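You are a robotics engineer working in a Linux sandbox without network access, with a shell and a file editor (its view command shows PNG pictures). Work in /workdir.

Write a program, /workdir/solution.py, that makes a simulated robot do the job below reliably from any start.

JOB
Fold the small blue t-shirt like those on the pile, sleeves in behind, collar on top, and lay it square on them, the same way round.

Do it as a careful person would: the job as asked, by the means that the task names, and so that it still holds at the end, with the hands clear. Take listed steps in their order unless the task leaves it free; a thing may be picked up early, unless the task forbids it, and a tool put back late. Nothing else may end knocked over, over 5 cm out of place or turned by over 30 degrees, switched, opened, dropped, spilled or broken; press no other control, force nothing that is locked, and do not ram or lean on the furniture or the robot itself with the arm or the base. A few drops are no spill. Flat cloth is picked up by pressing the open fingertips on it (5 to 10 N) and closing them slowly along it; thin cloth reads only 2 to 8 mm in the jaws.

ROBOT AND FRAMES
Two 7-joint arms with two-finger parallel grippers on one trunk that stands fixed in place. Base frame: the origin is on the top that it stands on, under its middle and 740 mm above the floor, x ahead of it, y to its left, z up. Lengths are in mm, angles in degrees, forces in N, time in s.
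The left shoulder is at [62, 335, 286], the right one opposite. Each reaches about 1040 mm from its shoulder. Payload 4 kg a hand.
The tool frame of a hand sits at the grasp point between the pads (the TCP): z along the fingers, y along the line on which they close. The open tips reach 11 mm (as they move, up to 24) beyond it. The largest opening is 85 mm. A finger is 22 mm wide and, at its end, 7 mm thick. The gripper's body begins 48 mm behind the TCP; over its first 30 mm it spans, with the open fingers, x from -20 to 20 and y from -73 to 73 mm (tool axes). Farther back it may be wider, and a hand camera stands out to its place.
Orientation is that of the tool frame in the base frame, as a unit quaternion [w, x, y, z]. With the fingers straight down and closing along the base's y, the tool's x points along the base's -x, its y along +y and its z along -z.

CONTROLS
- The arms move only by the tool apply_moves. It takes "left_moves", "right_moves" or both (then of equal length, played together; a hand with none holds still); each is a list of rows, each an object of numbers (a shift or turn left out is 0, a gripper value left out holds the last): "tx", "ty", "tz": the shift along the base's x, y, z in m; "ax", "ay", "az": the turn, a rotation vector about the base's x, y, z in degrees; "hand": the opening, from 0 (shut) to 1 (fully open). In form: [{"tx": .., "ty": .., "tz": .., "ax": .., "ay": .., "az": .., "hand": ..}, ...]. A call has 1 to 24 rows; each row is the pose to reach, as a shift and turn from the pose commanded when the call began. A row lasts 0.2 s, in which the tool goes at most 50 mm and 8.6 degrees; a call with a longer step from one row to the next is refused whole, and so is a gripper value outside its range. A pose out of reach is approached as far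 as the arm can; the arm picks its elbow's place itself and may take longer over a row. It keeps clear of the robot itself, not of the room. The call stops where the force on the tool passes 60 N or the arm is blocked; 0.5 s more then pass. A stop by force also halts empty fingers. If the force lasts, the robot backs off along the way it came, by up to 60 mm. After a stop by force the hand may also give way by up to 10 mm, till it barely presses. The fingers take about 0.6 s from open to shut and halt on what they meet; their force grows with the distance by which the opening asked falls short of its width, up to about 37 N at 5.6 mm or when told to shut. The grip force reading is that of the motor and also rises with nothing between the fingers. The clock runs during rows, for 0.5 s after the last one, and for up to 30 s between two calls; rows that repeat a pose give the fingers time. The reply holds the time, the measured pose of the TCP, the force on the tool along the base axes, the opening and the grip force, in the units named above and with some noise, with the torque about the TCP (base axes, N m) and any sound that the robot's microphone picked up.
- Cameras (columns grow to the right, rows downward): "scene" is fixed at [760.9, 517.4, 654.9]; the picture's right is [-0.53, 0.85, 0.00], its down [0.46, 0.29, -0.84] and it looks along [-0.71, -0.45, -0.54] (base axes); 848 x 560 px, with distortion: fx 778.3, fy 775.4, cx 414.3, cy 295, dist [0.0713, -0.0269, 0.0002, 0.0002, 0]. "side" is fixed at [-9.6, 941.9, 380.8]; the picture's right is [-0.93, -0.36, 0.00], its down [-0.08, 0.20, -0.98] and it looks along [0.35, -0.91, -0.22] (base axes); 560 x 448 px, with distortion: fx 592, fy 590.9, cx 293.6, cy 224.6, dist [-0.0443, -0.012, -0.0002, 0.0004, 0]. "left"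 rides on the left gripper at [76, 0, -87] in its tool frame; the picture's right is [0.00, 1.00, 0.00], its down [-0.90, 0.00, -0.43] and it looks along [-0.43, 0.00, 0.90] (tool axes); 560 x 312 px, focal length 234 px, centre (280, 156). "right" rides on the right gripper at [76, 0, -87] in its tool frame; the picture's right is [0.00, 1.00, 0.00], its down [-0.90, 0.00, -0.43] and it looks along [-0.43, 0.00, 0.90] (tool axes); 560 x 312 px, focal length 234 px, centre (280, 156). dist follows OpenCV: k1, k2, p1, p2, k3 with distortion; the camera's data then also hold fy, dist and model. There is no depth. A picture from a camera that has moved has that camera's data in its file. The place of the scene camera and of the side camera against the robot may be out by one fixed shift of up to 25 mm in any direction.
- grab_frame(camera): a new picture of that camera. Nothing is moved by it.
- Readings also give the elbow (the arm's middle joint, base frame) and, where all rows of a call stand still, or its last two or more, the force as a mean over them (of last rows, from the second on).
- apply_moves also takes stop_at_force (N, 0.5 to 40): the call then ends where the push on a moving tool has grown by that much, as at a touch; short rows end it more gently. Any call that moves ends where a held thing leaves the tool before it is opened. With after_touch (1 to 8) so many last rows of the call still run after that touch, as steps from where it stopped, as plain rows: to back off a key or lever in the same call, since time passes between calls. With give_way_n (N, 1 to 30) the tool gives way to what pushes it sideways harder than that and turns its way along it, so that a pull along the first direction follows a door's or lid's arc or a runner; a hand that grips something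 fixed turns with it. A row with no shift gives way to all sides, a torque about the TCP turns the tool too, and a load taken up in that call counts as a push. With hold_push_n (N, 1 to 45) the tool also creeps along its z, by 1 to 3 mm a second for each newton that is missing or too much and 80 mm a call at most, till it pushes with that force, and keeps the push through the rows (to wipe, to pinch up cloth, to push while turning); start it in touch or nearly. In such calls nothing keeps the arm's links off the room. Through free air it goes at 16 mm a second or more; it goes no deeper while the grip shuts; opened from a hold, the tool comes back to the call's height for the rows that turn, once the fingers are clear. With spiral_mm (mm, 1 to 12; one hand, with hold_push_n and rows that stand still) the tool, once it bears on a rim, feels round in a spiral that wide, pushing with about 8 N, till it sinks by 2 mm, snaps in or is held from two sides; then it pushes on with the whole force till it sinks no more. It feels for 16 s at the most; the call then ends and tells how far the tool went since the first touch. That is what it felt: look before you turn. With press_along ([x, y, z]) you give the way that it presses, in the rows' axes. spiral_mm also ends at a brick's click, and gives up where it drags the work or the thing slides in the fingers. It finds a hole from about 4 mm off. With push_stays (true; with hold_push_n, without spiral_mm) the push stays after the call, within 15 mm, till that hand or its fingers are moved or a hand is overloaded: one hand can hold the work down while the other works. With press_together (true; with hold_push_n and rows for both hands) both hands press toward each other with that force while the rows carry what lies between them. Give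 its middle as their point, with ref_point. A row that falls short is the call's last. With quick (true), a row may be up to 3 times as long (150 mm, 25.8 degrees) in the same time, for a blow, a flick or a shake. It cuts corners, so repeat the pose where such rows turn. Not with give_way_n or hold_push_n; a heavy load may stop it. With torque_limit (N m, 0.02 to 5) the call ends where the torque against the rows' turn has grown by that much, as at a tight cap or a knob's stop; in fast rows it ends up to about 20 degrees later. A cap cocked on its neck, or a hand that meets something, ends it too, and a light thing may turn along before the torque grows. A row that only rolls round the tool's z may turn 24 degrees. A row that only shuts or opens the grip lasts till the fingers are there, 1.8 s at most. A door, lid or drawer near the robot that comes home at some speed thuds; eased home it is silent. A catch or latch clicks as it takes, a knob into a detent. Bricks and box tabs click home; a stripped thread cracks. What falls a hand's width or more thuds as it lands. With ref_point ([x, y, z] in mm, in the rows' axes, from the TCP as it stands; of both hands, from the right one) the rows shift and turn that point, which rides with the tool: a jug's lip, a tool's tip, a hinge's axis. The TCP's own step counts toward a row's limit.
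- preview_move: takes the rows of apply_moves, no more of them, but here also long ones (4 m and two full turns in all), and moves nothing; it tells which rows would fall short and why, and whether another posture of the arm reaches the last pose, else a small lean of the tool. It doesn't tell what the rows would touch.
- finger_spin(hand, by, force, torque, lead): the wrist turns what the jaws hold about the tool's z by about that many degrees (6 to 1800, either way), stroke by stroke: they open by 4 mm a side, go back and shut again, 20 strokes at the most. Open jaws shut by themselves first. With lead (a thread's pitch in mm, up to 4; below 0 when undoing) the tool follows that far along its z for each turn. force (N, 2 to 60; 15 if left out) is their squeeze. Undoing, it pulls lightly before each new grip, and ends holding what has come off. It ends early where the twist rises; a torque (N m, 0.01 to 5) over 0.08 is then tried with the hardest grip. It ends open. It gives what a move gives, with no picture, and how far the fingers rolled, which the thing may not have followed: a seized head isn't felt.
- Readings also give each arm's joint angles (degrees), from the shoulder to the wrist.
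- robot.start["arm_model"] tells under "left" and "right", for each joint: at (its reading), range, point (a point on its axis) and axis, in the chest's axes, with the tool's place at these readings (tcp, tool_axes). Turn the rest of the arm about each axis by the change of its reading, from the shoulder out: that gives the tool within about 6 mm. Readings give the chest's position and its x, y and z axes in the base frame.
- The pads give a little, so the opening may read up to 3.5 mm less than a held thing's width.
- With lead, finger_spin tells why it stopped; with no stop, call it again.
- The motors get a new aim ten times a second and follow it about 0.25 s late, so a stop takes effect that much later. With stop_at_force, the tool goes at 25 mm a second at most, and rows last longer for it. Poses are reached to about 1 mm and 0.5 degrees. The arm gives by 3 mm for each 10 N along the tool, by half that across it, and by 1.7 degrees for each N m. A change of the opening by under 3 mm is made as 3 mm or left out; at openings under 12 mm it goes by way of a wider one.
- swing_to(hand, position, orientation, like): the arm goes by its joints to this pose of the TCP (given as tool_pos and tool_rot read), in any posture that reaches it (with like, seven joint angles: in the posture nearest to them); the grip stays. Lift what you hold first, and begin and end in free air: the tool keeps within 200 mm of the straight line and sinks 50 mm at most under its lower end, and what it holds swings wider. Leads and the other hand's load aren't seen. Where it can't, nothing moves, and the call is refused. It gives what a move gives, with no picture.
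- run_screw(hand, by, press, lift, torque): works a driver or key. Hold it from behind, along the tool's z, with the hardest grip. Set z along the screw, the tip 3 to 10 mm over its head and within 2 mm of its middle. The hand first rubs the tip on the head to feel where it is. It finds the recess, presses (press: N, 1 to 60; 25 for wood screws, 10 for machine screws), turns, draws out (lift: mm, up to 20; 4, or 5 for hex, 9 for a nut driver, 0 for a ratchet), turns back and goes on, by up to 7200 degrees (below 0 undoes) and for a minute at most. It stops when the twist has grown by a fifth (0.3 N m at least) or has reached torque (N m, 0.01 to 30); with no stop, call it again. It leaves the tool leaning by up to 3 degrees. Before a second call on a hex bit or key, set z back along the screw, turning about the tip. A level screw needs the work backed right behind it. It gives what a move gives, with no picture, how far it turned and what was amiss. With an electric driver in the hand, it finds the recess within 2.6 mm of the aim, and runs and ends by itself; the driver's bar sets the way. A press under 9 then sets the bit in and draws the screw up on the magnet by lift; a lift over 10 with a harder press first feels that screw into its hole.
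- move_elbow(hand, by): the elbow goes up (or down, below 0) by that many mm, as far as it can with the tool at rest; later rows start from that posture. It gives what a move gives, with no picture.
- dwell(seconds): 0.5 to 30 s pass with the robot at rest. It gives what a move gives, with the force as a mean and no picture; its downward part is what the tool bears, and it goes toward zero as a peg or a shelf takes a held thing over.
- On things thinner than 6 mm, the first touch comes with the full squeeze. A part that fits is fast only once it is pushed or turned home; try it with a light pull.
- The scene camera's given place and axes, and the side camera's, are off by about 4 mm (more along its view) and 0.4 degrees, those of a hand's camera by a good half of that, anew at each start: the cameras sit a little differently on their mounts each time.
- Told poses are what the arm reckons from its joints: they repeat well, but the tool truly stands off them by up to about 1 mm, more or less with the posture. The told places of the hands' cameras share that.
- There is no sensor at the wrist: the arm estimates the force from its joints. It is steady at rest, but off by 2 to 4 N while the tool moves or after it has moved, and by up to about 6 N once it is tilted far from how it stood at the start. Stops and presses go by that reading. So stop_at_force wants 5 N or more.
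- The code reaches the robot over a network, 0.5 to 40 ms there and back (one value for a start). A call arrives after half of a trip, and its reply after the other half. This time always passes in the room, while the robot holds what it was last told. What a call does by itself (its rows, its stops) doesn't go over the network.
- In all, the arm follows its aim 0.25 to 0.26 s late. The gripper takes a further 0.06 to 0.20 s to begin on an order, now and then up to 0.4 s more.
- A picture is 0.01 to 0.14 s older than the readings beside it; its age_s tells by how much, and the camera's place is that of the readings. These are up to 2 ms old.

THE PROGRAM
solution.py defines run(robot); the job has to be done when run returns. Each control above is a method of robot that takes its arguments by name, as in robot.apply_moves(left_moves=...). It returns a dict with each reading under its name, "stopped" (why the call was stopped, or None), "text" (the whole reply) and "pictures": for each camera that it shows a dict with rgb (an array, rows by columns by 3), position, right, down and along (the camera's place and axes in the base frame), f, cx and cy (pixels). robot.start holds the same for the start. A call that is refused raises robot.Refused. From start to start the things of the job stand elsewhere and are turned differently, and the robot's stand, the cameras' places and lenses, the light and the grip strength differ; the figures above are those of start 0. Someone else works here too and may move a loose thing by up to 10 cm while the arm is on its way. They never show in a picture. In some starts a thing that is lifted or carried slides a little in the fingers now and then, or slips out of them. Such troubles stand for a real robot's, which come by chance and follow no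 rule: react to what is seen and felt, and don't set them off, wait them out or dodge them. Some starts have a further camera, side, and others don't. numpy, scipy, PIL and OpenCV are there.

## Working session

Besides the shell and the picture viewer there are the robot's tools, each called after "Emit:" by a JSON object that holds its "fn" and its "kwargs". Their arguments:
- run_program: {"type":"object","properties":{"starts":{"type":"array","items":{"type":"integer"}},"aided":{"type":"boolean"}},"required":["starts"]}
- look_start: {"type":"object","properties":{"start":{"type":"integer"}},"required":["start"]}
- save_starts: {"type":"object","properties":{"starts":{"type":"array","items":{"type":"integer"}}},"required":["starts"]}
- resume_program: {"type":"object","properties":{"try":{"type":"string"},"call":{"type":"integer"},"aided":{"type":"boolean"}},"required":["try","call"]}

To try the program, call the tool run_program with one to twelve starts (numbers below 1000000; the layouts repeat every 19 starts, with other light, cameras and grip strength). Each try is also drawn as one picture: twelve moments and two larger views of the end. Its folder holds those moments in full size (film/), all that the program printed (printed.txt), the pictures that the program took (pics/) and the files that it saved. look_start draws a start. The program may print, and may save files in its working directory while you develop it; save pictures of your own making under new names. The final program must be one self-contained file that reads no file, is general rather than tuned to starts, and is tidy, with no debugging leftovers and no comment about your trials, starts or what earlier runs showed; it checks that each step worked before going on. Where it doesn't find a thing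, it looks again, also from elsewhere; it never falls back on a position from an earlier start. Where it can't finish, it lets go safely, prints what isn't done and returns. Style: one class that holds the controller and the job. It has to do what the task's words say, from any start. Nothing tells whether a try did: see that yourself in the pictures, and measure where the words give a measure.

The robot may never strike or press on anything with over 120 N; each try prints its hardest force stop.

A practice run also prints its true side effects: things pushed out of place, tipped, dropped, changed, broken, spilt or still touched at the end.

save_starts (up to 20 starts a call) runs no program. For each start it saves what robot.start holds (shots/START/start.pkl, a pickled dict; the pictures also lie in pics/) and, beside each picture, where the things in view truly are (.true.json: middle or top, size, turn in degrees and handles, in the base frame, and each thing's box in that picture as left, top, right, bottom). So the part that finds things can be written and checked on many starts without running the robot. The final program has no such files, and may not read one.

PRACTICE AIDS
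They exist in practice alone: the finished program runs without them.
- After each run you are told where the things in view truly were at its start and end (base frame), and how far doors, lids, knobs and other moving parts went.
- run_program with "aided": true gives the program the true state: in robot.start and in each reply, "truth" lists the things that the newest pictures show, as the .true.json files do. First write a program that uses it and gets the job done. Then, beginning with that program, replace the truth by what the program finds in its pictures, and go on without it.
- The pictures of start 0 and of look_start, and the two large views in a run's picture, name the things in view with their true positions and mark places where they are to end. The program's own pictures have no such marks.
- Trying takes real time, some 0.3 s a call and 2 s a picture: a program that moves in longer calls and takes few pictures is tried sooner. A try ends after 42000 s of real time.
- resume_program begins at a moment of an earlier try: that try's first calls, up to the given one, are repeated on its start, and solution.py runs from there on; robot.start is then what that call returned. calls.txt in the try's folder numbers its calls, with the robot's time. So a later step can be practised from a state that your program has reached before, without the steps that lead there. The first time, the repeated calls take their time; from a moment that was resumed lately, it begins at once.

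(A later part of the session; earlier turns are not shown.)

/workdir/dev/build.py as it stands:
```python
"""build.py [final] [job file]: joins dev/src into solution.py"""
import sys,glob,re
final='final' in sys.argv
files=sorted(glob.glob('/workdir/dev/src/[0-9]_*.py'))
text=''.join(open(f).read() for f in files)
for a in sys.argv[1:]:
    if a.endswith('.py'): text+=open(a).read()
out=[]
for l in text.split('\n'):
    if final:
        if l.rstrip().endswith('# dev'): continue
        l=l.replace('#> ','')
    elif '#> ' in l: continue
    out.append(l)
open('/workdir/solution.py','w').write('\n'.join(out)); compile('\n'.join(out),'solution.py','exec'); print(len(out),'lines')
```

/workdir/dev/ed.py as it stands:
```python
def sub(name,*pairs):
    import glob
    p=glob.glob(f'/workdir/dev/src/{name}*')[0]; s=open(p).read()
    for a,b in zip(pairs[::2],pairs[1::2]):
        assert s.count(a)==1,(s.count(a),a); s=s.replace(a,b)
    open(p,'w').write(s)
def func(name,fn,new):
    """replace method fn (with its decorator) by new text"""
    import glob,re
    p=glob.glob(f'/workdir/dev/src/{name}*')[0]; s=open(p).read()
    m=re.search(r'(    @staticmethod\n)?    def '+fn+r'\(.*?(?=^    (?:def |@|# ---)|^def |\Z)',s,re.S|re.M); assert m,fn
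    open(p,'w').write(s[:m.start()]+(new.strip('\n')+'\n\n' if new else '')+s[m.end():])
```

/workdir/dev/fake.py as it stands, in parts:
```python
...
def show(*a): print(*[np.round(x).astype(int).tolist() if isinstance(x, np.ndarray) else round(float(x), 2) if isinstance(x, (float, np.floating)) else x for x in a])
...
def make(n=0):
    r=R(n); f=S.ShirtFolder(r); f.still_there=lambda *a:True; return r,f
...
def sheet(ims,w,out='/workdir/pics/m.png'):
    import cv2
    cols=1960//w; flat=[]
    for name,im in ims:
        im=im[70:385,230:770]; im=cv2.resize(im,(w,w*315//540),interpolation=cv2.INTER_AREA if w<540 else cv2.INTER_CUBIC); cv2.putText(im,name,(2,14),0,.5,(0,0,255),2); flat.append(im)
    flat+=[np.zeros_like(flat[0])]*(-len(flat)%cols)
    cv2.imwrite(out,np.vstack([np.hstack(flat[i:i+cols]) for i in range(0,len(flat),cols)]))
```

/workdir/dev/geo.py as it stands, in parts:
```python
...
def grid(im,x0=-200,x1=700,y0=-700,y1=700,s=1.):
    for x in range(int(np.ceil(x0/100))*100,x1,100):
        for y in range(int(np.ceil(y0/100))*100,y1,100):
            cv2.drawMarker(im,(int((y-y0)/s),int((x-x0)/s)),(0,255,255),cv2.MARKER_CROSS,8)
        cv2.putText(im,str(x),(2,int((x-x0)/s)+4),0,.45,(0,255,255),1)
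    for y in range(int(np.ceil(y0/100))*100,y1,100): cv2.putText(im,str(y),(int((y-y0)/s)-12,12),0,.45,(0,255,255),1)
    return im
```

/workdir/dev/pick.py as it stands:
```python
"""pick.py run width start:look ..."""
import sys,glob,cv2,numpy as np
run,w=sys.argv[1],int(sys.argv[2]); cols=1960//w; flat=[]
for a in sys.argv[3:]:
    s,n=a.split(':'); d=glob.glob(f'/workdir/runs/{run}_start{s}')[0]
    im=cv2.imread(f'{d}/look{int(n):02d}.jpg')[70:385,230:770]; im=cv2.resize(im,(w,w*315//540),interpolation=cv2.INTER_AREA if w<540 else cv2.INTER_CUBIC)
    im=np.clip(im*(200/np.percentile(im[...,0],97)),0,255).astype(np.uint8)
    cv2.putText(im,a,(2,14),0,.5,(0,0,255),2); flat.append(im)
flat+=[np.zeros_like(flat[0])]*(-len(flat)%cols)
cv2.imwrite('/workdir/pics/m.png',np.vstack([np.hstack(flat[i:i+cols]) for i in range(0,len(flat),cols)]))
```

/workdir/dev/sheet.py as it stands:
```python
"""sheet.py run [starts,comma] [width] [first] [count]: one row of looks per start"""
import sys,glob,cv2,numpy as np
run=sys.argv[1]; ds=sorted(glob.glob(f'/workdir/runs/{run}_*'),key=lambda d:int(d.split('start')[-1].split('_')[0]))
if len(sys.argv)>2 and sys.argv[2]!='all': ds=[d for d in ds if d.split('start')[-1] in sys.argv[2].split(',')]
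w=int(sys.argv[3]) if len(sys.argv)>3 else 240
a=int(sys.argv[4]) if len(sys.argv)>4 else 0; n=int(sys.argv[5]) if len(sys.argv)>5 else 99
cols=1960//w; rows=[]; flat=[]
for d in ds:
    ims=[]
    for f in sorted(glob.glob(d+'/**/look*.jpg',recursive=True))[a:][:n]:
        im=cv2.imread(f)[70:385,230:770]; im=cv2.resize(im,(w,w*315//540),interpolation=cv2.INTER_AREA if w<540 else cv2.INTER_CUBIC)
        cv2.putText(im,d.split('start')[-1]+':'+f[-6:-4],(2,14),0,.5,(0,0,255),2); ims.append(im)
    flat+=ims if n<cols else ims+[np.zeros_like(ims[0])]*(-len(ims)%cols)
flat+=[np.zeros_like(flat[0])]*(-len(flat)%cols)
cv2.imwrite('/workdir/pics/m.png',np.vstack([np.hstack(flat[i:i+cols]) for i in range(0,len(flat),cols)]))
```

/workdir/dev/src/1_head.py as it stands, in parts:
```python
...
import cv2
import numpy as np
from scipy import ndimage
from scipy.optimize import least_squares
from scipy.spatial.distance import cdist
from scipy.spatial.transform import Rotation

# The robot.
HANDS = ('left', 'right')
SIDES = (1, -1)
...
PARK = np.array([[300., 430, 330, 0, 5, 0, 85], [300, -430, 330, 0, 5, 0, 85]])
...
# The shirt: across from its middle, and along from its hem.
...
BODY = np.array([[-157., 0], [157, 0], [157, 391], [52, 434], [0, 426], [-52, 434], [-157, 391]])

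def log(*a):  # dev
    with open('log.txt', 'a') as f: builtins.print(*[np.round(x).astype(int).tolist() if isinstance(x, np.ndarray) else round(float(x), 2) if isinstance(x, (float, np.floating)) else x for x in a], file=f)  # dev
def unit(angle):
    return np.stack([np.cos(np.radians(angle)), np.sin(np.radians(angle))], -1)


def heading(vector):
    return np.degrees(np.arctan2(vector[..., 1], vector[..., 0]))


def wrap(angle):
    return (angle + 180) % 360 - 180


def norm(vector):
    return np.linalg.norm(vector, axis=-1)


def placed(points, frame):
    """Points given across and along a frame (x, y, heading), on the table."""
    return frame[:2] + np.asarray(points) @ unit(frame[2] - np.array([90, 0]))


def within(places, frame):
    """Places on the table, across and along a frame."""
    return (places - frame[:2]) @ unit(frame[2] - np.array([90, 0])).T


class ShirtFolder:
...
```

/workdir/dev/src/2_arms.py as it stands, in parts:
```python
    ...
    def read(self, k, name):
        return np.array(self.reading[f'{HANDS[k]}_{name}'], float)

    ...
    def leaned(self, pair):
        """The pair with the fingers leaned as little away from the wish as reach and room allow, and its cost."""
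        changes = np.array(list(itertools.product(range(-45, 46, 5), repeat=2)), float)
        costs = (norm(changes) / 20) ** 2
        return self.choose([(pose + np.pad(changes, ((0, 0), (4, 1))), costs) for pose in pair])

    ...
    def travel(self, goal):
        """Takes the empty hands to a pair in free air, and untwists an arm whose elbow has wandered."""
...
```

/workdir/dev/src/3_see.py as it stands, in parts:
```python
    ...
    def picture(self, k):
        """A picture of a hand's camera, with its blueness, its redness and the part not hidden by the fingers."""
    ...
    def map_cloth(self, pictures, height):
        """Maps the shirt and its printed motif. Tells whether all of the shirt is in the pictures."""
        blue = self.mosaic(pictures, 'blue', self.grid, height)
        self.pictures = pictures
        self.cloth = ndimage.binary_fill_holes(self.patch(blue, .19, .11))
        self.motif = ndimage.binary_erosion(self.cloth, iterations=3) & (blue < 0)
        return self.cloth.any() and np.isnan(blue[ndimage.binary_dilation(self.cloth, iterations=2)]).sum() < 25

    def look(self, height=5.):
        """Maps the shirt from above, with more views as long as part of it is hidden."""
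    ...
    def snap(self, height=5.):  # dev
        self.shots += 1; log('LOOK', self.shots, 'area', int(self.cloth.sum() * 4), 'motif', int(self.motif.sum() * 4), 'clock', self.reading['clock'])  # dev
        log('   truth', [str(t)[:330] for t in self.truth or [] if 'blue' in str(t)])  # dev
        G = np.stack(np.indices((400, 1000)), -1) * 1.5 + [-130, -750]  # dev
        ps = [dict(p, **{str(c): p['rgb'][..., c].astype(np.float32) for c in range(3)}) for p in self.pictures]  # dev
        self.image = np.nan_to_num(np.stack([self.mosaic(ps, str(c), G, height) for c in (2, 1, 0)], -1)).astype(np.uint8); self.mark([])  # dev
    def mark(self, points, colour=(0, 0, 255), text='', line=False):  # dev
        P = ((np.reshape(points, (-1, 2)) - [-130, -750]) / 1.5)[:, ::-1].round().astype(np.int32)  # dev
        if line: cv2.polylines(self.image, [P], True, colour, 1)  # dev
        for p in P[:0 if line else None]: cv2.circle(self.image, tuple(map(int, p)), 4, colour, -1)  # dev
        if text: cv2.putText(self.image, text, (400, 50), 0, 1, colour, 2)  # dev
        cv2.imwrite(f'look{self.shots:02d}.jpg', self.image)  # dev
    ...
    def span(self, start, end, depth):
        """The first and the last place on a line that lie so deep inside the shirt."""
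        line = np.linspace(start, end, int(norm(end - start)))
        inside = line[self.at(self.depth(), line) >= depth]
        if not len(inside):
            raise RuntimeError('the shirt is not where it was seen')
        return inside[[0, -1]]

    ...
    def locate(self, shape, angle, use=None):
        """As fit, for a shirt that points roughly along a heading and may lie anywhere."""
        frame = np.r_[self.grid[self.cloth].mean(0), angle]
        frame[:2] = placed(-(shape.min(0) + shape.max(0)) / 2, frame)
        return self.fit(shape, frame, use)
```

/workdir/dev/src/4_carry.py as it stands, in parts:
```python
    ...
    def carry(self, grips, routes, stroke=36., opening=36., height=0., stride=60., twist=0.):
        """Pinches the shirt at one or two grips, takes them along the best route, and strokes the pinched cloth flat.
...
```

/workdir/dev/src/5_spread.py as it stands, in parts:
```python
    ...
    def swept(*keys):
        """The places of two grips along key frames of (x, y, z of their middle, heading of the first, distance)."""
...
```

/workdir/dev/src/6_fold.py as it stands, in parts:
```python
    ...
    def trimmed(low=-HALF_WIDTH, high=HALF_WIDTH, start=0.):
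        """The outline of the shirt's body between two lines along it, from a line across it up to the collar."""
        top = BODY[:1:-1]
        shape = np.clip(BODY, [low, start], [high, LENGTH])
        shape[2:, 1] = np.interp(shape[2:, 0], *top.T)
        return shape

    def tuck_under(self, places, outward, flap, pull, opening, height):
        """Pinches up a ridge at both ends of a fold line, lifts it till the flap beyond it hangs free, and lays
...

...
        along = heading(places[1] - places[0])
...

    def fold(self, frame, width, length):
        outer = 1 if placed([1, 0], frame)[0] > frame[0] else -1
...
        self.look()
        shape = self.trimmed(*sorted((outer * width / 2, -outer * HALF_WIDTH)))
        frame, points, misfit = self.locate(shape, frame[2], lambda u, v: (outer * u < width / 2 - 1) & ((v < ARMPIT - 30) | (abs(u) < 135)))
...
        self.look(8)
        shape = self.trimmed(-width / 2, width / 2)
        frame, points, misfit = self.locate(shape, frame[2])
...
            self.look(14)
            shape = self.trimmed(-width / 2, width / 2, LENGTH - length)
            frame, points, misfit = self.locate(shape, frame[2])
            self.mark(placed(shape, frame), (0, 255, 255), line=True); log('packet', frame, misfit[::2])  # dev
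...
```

View /workdir/pics/m.png

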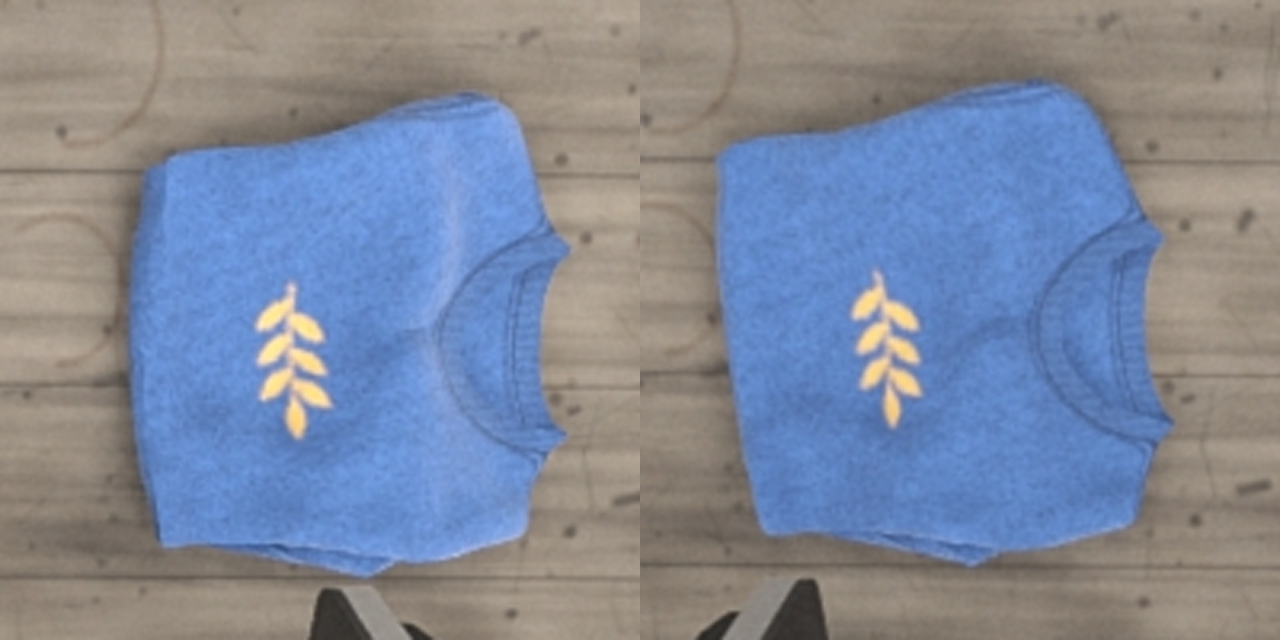

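```bash
cd /workdir/dev; python3 - <<'EOF'
from ed import *
sub('1',"HALF_WIDTH, LENGTH, ARMPIT = 155, 425, 235","HALF_WIDTH, LENGTH, ARMPIT, MOTIF = 157, 437, 240, 279",
"[[-155., 0], [155, 0], [155, 380], [52, 422], [0, 412], [-52, 422], [-155, 380]]","[[-157., 0], [157, 0], [157, 391], [52, 434], [0, 426], [-52, 434], [-157, 391]]")
func('6','fold','''
    def hold(self, places, opening):
        along = heading(places[1] - places[0])
        return [(places[0], along, (-10, 10)), (places[1], along + 180, (-10, 10))], places + np.outer(SIDES, (opening / 2 - 1) * unit(along))

    def fold(self, frame, width, length):
        outer = 1 if placed([1, 0], frame)[0] > frame[0] else -1
        ends = np.array([[width / 2 - 18, -30], [width / 2 - 8, 460]])
        log('fold 1', self.tuck_under(self.span(*placed(ends * [outer, 1], frame), 9), frame[2] - 90 * outer, 140, 30, 32, 0))
        self.look()
        shape = self.trimmed(*sorted((outer * width / 2, -outer * HALF_WIDTH)))
        frame, points, misfit = self.locate(shape, frame[2], lambda u, v: (outer * u < width / 2 - 1) & ((v < ARMPIT - 30) | (abs(u) < 135)))
        self.mark(placed(shape, frame), (0, 255, 255), line=True); log('half', frame, misfit[::4])  # dev
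        log('fold 2', self.tuck_under(self.span(*placed(ends * [-outer, 1], frame), 9), frame[2] + 90 * outer, 140, 15, 32, 0))
        self.look(8)
        shape = self.trimmed(-width / 2, width / 2)
        frame, points, misfit = self.locate(shape, frame[2])
        self.mark(placed(shape, frame), (0, 255, 255), line=True); log('strip', frame, misfit[::4])  # dev
        grips, held = self.hold(self.span(*placed([[-width, 408], [width, 408]], frame), 10), 32)
        keys = [(0, 12), (-100, 105), (-200, 205), (-300, 305), (-400, 400), (-405, 440), (-300, 445), (-200, 440), (-170, 435), (-170, 420), (-270, 320), (-370, 220), (-270, 125), (-190, 50), (-155, 18)]
        route = [np.c_[held + s * unit(frame[2]), [z, z]] for s, z in keys]
        log('fold 3', self.carry(grips, [(0, route)], 26, 32, 1, 40))
        for kind in (2, 1, 0):
            self.look(14)
            shape = self.trimmed(-width / 2, width / 2, LENGTH - length)
            frame, points, misfit = self.locate(shape, frame[2])
            self.mark(placed(shape, frame), (0, 255, 255), line=True); log('packet', frame, misfit[::2])  # dev
            if not kind: break
            places = np.array([self.span(*placed([[u, 100], [u, 400]], frame), 14)[0] for u in ((-72, 72) if kind == 2 else (0,))])
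            keys = [(22, 14), (110, 110), (215, 210), (215, 260), (215, 260), (215, 205), (120, 110), (50, 45), (15, 14)]
            route = [np.c_[places + s * unit(frame[2]), [z] * kind] for s, z in keys]
            log('move', kind, self.carry([(p, frame[2], (-8, 8)) for p in places], [(0, route)], 34, 42, 2, 40))
''')
EOF
cat > job_fold.py <<'EOF'
def run(robot):
    f = ShirtFolder(robot)
    def flat():
        f.look()
        use = lambda u, v: (v < ARMPIT - 30)
        frame, points, misfit = min((f.locate(BODY, a, use) for a in (90, -90)), key=lambda t: np.minimum(abs(t[2][use(*t[1].T)]), 15).mean())
        f.mark(placed(BODY, frame), (0, 255, 255), line=True); log('flat', frame, misfit[::4], 'print', within(f.grid[f.motif].mean(0), frame) if f.motif.any() else 0)
        return frame
    try:
        f.fold(flat(), 189, 229)
    except Exception: log(traceback.format_exc()); print(traceback.format_exc()[-300:])
EOF
python3 build.py job_fold.py
```

```text
795 lines
```

Emit:
{"fn": "resume_program", "kwargs": {"try": "012_start14", "call": 89, "aided": true}}

```text
start 14: the program ran to its end; ended at 282 s after 62 calls; force stops 0; side effects: none; picture: runs/013_start14/film.png
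truly, at the start (base frame, mm): small blue t-shirt middle [144.0, -153.0, 26.0], its own corners (two of the hem, then the upper outer ends) [[159.0, -165.0, 1.0], [142.0, -100.0, 1.0], [130.0, -60.0, 5.0], [188.0, -242.0, 1.0]], the middle of its top edge [174.0, -42.0, 1.0], 24% lying open; folded old t-shirt middle [136.0, -520.0, 31.0], turned -89.0 degrees; folded old t-shirt middle [135.0, -528.0, 10.0], turned -91.0 degrees
truly, at the end (base frame, mm): small blue t-shirt middle [256.0, 54.0, 18.0], its own corners (two of the hem, then the upper outer ends) [[307.0, -3.0, 2.0], [198.0, 11.0, 2.0], [273.0, 45.0, 16.0], [397.0, 56.0, 1.0]], the middle of its top edge [263.0, -63.0, 2.0], 33% lying open
```

```bash
cd /workdir; ls runs | tail -2; grep -v "^      \|rows\|hover\|gaps\|truth" runs/013_start14/log.txt | cut -c1-250; grep -o "own_corners.*" runs/013_start14/log.txt | cut -c1-130; python3 dev/sheet.py 013 14 650
```

```text
012_start14
013_start14
LOOK 1 area 140836 motif 1448 clock 167.0
flat [217, 179, -85] [-2, 1, 0, 0, 0, -1, -1, 0, 0, 1, 1, 2, 1, 1, 1, 0, 2, 5, 20, 34, 32, 18, 0, 1, 3, 4, 0, 2, 4, 1, 1, 0, 10, 32, 32, 24, 2, 0, 1, 1, 0, 0, 1, 1] print [-1, 280]
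  carry [[295.0, 177.0], [335.0, -224.0]] plans [(0.0, [0, 1]), (0.0, [0, 1]), (0.0, [0, 1]), (0.0, [0, 1])] took 0.24
fold 1 True
LOOK 2 area 107840 motif 1468 clock 185.9
half [262, 183, -86] [-4, 0, 1, -1, 0, 0, 2, 2, -1, 2, 0, -1, -1, -2, 0, 3, 21, 49, 38, 11, -1, 1, 2, 2, -1, 0, 2, 2, -5, -9, -10, -11, -12, -11, -11, -11, -12, -12, -13, -13, -10]
  carry [[185.0, 168.0], [209.0, -235.0]] plans [(6.3, [0, 1])] took 0.13
fold 2 True
LOOK 3 area 75264 motif 1464 clock 209.4
strip [232, 181, -86] [0, 1, -1, -1, -1, -3, -8, -9, -10, -10, -12, -12, -16, -16, -14, -12, -8, -6, -2, -4, -6, -5, -1, -1, 0, 0, -1, -2, -4, -4, -2, -2, 0, 0, 0, 0, 0, -2]
  carry [[341.0, -221.0], [185.0, -231.0]] plans [(0.2, [1, 0]), (0.3, [1, 0]), (1.9, [1, 0]), (1.9, [1, 0]), (6.5, [0, 1]), (7.6, [0, 1])] took 1.18
fold 3 True
LOOK 4 area 57912 motif 1412 clock 238.7
packet [71, 314, -60] [-3, 5, 11, 18, 25, 32, 37, 27, 14, 3, -6, -17, -14, -5, 3, 7, 0, -7, -7, -1, 1, 2, 10, 14, 10, 2, 0, 5, 15, 26, 37, 25, 11, -2, -3, -4, 6, 18, 29, 40, 51, 62, 71, 59, 46, 34, 22, 10, -2]
  carry [[243.0, 159.0], [129.0, 68.0]] plans [(2.0, [0, 1]), (5.6, [0, 1]), (33.0, [0, 1]), (46.2, [0, 1])] took 0.61
move 2 True
LOOK 5 area 63868 motif 1448 clock 260.9
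packet [72, 277, -49] [-1, 9, 14, 17, 23, 30, 39, 47, 43, 34, 23, 18, 24, 26, 34, 41, 48, 57, 63, 51, 39, 30, 18, 9, 1, 0, -2, -1, 3, 7, 9, 6, 3, -2, -1, -2, 6, 21, 19, 17, 26, 34, 45, 48, 39, 29, 19, 9, -1]
  carry [[192.0, 140.0]] plans [(0.0, [1]), (1.6, [0]), (2.3, [1]), (3.4, [0])] took 0.37
move 1 True
LOOK 6 area 48720 motif 1324 clock 282.1
packet [38, 249, -43] [-12, 1, 14, 27, 36, 42, 46, 36, 24, 11, -1, -13, -12, -5, 0, 4, 13, 20, 27, 32, 18, 4, 1, 2, -10, -15, -13, -9, -3, 3, 7, 6, 3, -1, 0, -2, 4, 11, 3, 0, 9, 16, 23, 16, 4, -6, -8, -12, -17]
own_corners': [[367.0, 191.0, 2.0], [65.0, 165.0, 13.0], [99.0, -169.0, 1.0], [382.0, -143.0, 1.0]], 'lies_open': 0.91, 'neck': [2
own_corners': [[262.0, 184.0, 3.0], [113.0, 171.0, 10.0], [111.0, -165.0, 1.0], [254.0, -145.0, 1.0]], 'lies_open': 0.71, 'neck': 
own_corners': [[258.0, 183.0, 3.0], [207.0, 177.0, 2.0], [240.0, -163.0, 13.0], [244.0, -146.0, 1.0]], 'lies_open': 0.52, 'neck': 
own_corners': [[348.0, -9.0, 2.0], [133.0, 23.0, 18.0], [209.0, 59.0, 5.0], [282.0, 76.0, 5.0]], 'lies_open': 0.4, 'neck': [242.0,
own_corners': [[363.0, 6.0, 7.0], [128.0, 33.0, 11.0], [234.0, 47.0, 7.0], [407.0, 56.0, 1.0]], 'lies_open': 0.43, 'neck': [229.0,
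own_corners': [[307.0, -3.0, 2.0], [198.0, 11.0, 2.0], [273.0, 45.0, 16.0], [397.0, 56.0, 1.0]], 'lies_open': 0.33, 'neck': [263.0
```

View /workdir/pics/m.png

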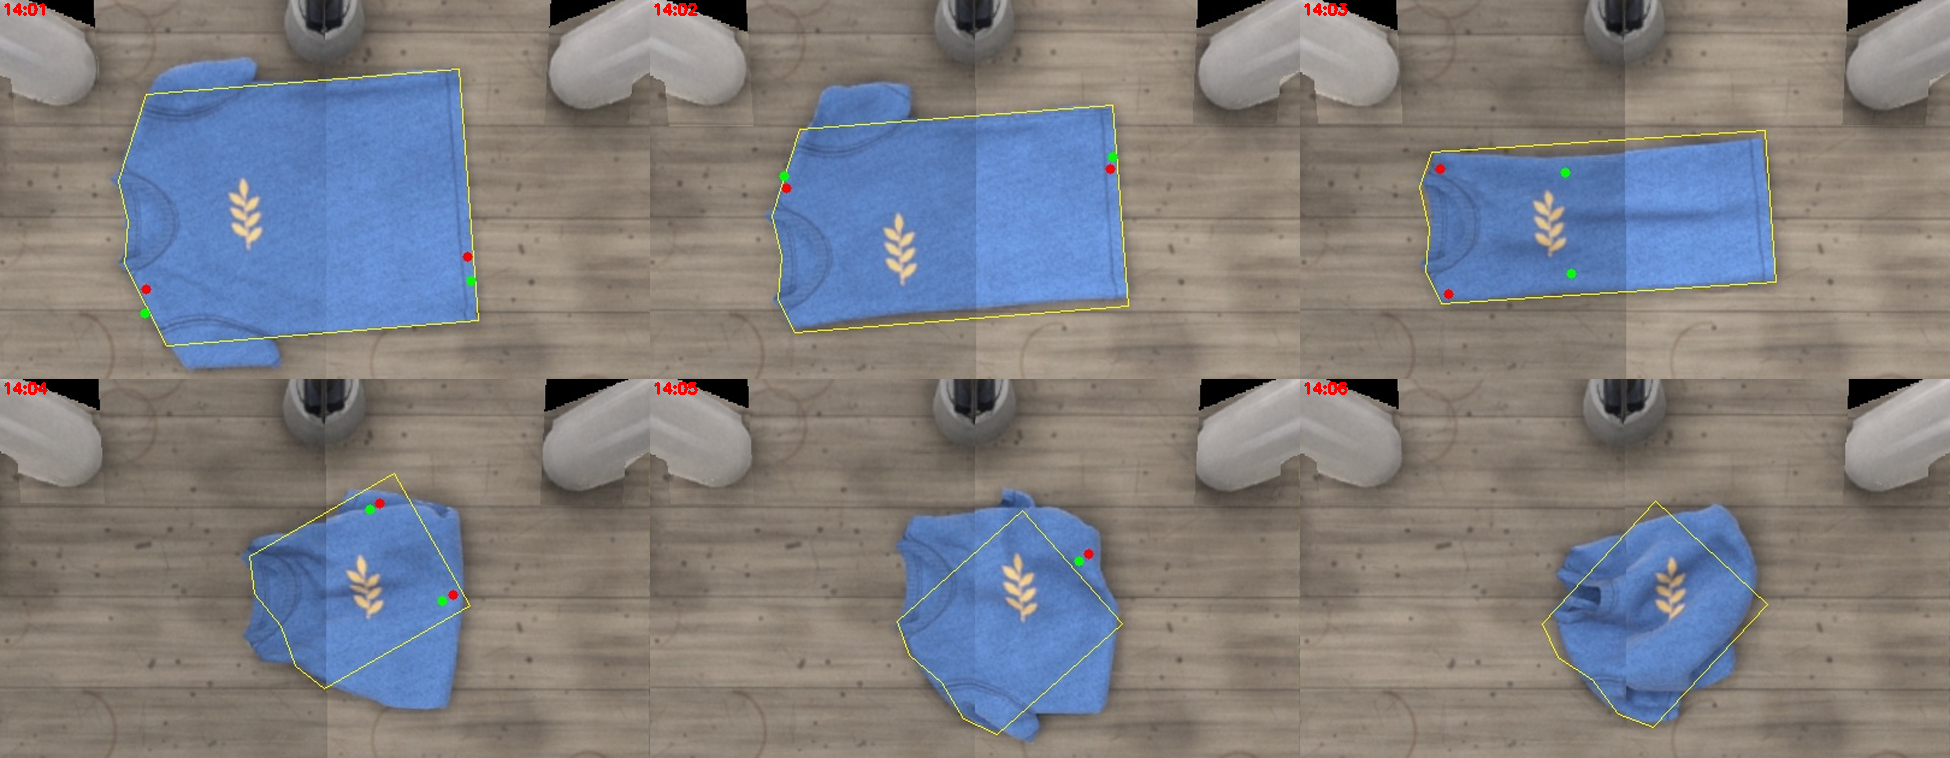

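```bash
cd /workdir/dev; cat > t1.py <<'EOF'
from fake import *
r,f=make(0)
for c,h in (((164,520),180),((214,520),180),((136,-520),0),((36,-520),0)):
    fr=np.r_[c,h].astype(float); print(c)
    for v,z in ((-105,245),(-60,200),(0,140),(40,90),(72,58)):
        P=S.placed([[-64,v],[64,v]],fr); P=P[np.argsort(-P[:,1])]; best=None
        for cl in (0,180,-180):
            for cr in (0,180,-180):
                cost,pair=f.leaned(np.array([np.r_[P[0],z,cl,0,0,0],np.r_[P[1],z,cr,0,0,0]]))
                if best is None or cost<best[0]: best=(cost,pair)
        show('  ',v,z,best[0],best[1][:,:6])
EOF
python3 t1.py
```

```text
(164, 520)
   -105 245 1.81 [[269, 584, 245, 0, 0, 0], [269, 456, 245, 0, 10, 25]]
   -60 200 1.56 [[224, 584, 200, 0, 0, 0], [224, 456, 200, 0, 0, 25]]
   0 140 1.25 [[164, 584, 140, 0, 0, 0], [164, 456, 140, 0, -10, 20]]
   40 90 2.0 [[124, 584, 90, 0, 0, 0], [124, 456, 90, 0, -20, 20]]
   72 58 2.72 [[92, 584, 58, 0, 0, 0], [92, 456, 58, 0, -25, 20]]
(214, 520)
   -105 245 2.31 [[319, 584, 245, 0, 0, 0], [319, 456, 245, 0, 5, 30]]
   -60 200 1.62 [[274, 584, 200, 0, 0, 0], [274, 456, 200, 0, 5, 25]]
   0 140 1.0 [[214, 584, 140, 0, 0, 0], [214, 456, 140, 0, 0, 20]]
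   40 90 1.06 [[174, 584, 90, 0, 0, 0], [174, 456, 90, 0, -5, 20]]
   72 58 1.56 [[142, 584, 58, 0, 0, 0], [142, 456, 58, 0, -15, 20]]
(136, -520)
   -105 245 93.36 [[31, -456, 245, -180, 25, -25], [31, -584, 245, 0, 0, -10]]
   -60 200 19.03 [[76, -456, 200, 0, -45, -25], [76, -584, 200, 0, 0, 0]]
   0 140 3.19 [[136, -456, 140, 0, -25, -25], [136, -584, 140, 0, 0, 0]]
   40 90 1.06 [[176, -456, 90, 0, -5, -20], [176, -584, 90, 0, 0, 0]]
   72 58 1.0 [[208, -456, 58, 0, 0, -20], [208, -584, 58, 0, 0, 0]]
(36, -520)
   -105 245 1.56 [[-69, -456, 245, -180, 0, -25], [-69, -584, 245, 0, 0, 0]]
   -60 200 6.9 [[-24, -456, 200, -180, 10, -25], [-24, -584, 200, 0, 0, 0]]
   0 140 130.33 [[36, -456, 140, -180, 25, -20], [36, -584, 140, 0, 0, 0]]
   40 90 4.08 [[76, -456, 90, 0, -35, -20], [76, -584, 90, 0, 0, 0]]
   72 58 2.0 [[108, -456, 58, 0, -20, -20], [108, -584, 58, 0, 0, 0]]
```

```bash
cd /workdir/dev; python3 - <<'EOF'
from ed import *
func('6','fold','''
    def fold(self, frame, width, length):
        outer = 1 if placed([1, 0], frame)[0] > frame[0] else -1
        ends = np.array([[width / 2 - 12, -30], [width / 2 - 10, 460]])
        places = self.span(*placed(ends * [outer, 1], frame), 9)
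        log('fold 1', self.tuck_under(places, frame[2] - 90 * outer, 140, 385 - places[:, 0].max(), 32, 0))
        self.look()
        shape = self.trimmed(*sorted((outer * width / 2, -outer * HALF_WIDTH)))
        frame, points, misfit = self.locate(shape, frame[2], lambda u, v: (outer * u < width / 2 - 1) & ((v < ARMPIT - 30) | (abs(u) < 135)))
        self.mark(placed(shape, frame), (0, 255, 255), line=True); log('half', frame, misfit[::4])  # dev
        log('fold 2', self.tuck_under(self.span(*placed(ends * [-outer, 1], frame), 9), frame[2] + 90 * outer, 140, 5, 32, 0))
        self.look(8)
        shape = self.trimmed(-width / 2, width / 2)
        frame, points, misfit = self.locate(shape, frame[2])
        self.mark(placed(shape, frame), (0, 255, 255), line=True); log('strip', frame, misfit[::4])  # dev
        places = self.span(*placed([[-width, 212], [width, 212]], frame), 14)
        keys = [(20, 14), (-60, 85), (-160, 115), (-260, 120), (-340, 110), (-385, 55), (-415, 14)]
        route = [np.c_[places + s * unit(frame[2]), [z, z]] for s, z in keys]
        log('fold 3', self.carry([(p, frame[2], (-8, 8)) for p in places], [(0, route)], 36, 40, 1, 40))
        self.look(14)
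        shape = self.trimmed(-width / 2, width / 2, LENGTH - length)
        frame, points, misfit = self.locate(shape, frame[2])
        self.mark(placed(shape, frame), (0, 255, 255), line=True); log('packet', frame, misfit[::2])  # dev
        grips, held = self.hold(self.span(*placed([[-width, 392], [width, 392]], frame), 9), 40)
        middle, angle, distance = held.mean(0), heading(held[0] - held[1]), norm(held[0] - held[1]) + 6
        end = angle + wrap(0 - frame[2])
        keys = [[*middle, 0, angle], [*middle, 20, angle], [*(middle - 120 * unit(frame[2])), 190, angle], [290, 100, 270, angle], [290, -100, 270, end],
                [260, -520, 270, end], [85, -520, 260, end], [85, -520, 215, end], [170, -520, 130, end], [250, -520, 54, end]]
        log('transfer', distance, self.carry(grips, [(0, self.swept(*[k + [distance] for k in keys]))], 26, 40, 1, 45))
        self.travel(np.array([PARK[0], [170, -520, 330, 0, 0, 0, 85]]))
        self.map_cloth([self.picture(1)], 50); self.snap(50)
''')
EOF
python3 build.py job_fold.py
python3 - <<'EOF'
s=open('/workdir/dev/sheet.py').read()
s=s.replace("im=cv2.imread(f)[70:385,230:770];","im=crop(cv2.imread(f));").replace("run=sys.argv[1];","from crop import crop\nrun=sys.argv[1];")
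open('/workdir/dev/sheet.py','w').write(s)
s=open('/workdir/dev/pick.py').read()
s=s.replace("im=cv2.imread(f'{d}/look{int(n):02d}.jpg')[70:385,230:770];","im=crop(cv2.imread(f'{d}/look{int(n):02d}.jpg'));").replace("run,w=","from crop import crop\nrun,w=")
open('/workdir/dev/pick.py','w').write(s)
open('/workdir/dev/crop.py','w').write('''import numpy as np
def crop(im):
    b,r=im[...,0].astype(float),im[...,2].astype(float); p=np.argwhere((b-r)/(b+r+30)>.2)
    y,x=np.median(p,0).astype(int) if len(p) else (230,500)
    x=500 if abs(x-500)<80 else np.clip(x,270,730); y=70 if abs(x-500)<229 else 20
    return im[y:y+315,x-270:x+270]
''')
EOF
```

```text
798 lines
```

Emit:
{"fn": "resume_program", "kwargs": {"try": "012_start14", "call": 89, "aided": true}}

```text
start 14: the program ran to its end; ended at 247 s after 48 calls; force stops 0; side effects: none; picture: runs/014_start14/film.png
truly, at the start (base frame, mm): small blue t-shirt middle [144.0, -153.0, 26.0], its own corners (two of the hem, then the upper outer ends) [[159.0, -165.0, 1.0], [142.0, -100.0, 1.0], [130.0, -60.0, 5.0], [188.0, -242.0, 1.0]], the middle of its top edge [174.0, -42.0, 1.0], 24% lying open; folded old t-shirt middle [136.0, -520.0, 31.0], turned -89.0 degrees; folded old t-shirt middle [135.0, -528.0, 10.0], turned -91.0 degrees
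truly, at the end (base frame, mm): small blue t-shirt middle [249.0, 322.0, 15.0], its own corners (two of the hem, then the upper outer ends) [[260.0, 334.0, 2.0], [201.0, 323.0, 2.0], [241.0, 279.0, 22.0], [215.0, 279.0, 18.0]], the middle of its top edge [251.0, 205.0, 2.0], 27% lying open; folded old t-shirt middle [136.0, -520.0, 31.0], turned -89.0 degrees; folded old t-shirt middle [135.0, -528.0, 10.0], turned -91.0 degrees; steel plate middle [180.0, 665.0, 18.0], turned -69.0 degrees
```

```bash
cd /workdir; ls runs | tail -1; grep -v "^      \|rows\|hover\|truth" runs/014_start14/log.txt | cut -c1-250; grep -o "own_corners.*" runs/014_start14/log.txt | cut -c1-130; python3 dev/sheet.py 014 14 650 1
```

```text
014_start14
LOOK 1 area 140768 motif 1448 clock 167.0
flat [217, 179, -85] [-2, 1, 0, 0, 1, -1, 0, 0, 1, 1, 1, 1, 2, 0, 1, -1, 2, 5, 20, 34, 31, 18, -1, 0, 3, 4, 1, 2, 3, 1, 1, 0, 10, 32, 33, 24, 2, 1, 1, 1, 0, 1, 1, 1] print [-2, 279]
  carry [[300.0, 176.0], [334.0, -224.0]] plans [(0.0, [0, 1]), (0.0, [0, 1]), (0.0, [0, 1]), (0.0, [0, 1])] took 0.36
   gaps 141.13 66.18 34.12
fold 1 True
LOOK 2 area 108260 motif 1556 clock 187.7
half [277, 180, -85] [-1, 1, 0, -3, -3, 0, 0, -1, -4, 0, 1, 0, 1, 0, -1, -2, 24, 53, 34, 8, -4, -2, 1, 4, -1, -2, 2, -2, -6, -9, -9, -10, -9, -8, -7, -6, -5, -6, -7, -6, -5]
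  carry [[195.0, 164.0], [232.0, -237.0]] plans [(4.4, [0, 1])] took 0.11
   gaps 142.31 74.62 60.63
fold 2 True
LOOK 3 area 74732 motif 1488 clock 211.1
strip [259, 180, -85] [2, 1, -1, -3, -2, -3, -5, -8, -11, -12, -13, -14, -15, -15, -15, -14, -11, -10, -4, -7, -7, -6, -3, 0, 0, -3, -2, -2, -2, -3, 0, -1, 0, -1, 0, -1, -2, -1]
  carry [[358.0, -23.0], [216.0, -37.0]] plans [(1.4, [0, 1]), (3.4, [0, 1]), (8.8, [1, 0]), (10.3, [1, 0]), (13.2, [0, 1]), (16.3, [1, 0])] took 1.18
   gaps 20.72 45.32 20.14
   preview 16 right hand would fall short: row 5, 6, 8, 9, 10, 11, 12, 13, 14, 15, 16 (row 5: the arm would meet the robot's body; short by 1.0 mm and 6.0 degrees; another posture of the arm reaches the last pose)
   gaps 17.41 32.21 20.16
fold 3 True
LOOK 4 area 41424 motif 1520 clock 233.1
packet [234, 628, -87] [-3, -1, 2, 1, 0, 1, 1, 2, 1, 0, -1, -3, -1, -2, -1, -2, 1, 1, 2, 1, 1, -4, -4, -3, -1, 0, 2, 0, -2, -2, 1, 1, 3, 0, 1, 1, 0, 1, 0, 1, 0, 1, -1, -2, -3, -2, -1, 0, -1]
  carry [[343.0, 241.0], [173.0, 232.0]] plans [(28.4, [0, 1])] took 0.88
   gaps 14.59 4.96 20.02
   preview 24 left hand would fall short: row 18, 19 (row 18: the arm would meet the other arm; short by 29.0 mm and 17.0 degrees; no clear posture reaches the last pose from here; it does with the tool turned by [-22.0, 20.0, -6.0] degrees about the
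transfer 137.45 None
LOOK 5 area 0 motif 0 clock 247.2
own_corners': [[367.0, 191.0, 2.0], [65.0, 165.0, 13.0], [99.0, -169.0, 1.0], [382.0, -143.0, 1.0]], 'lies_open': 0.91, 'neck': [2
own_corners': [[282.0, 175.0, 3.0], [132.0, 164.0, 11.0], [117.0, -165.0, 1.0], [275.0, -142.0, 1.0]], 'lies_open': 0.72, 'neck': 
own_corners': [[278.0, 180.0, 2.0], [228.0, 174.0, 2.0], [273.0, -156.0, 14.0], [274.0, -142.0, 1.0]], 'lies_open': 0.5, 'neck': [
own_corners': [[260.0, 334.0, 2.0], [201.0, 323.0, 2.0], [241.0, 279.0, 22.0], [215.0, 279.0, 18.0]], 'lies_open': 0.27, 'neck': [
own_corners': [[260.0, 334.0, 2.0], [201.0, 323.0, 2.0], [241.0, 279.0, 22.0], [215.0, 279.0, 18.0]], 'lies_open': 0.27, 'neck': [
```

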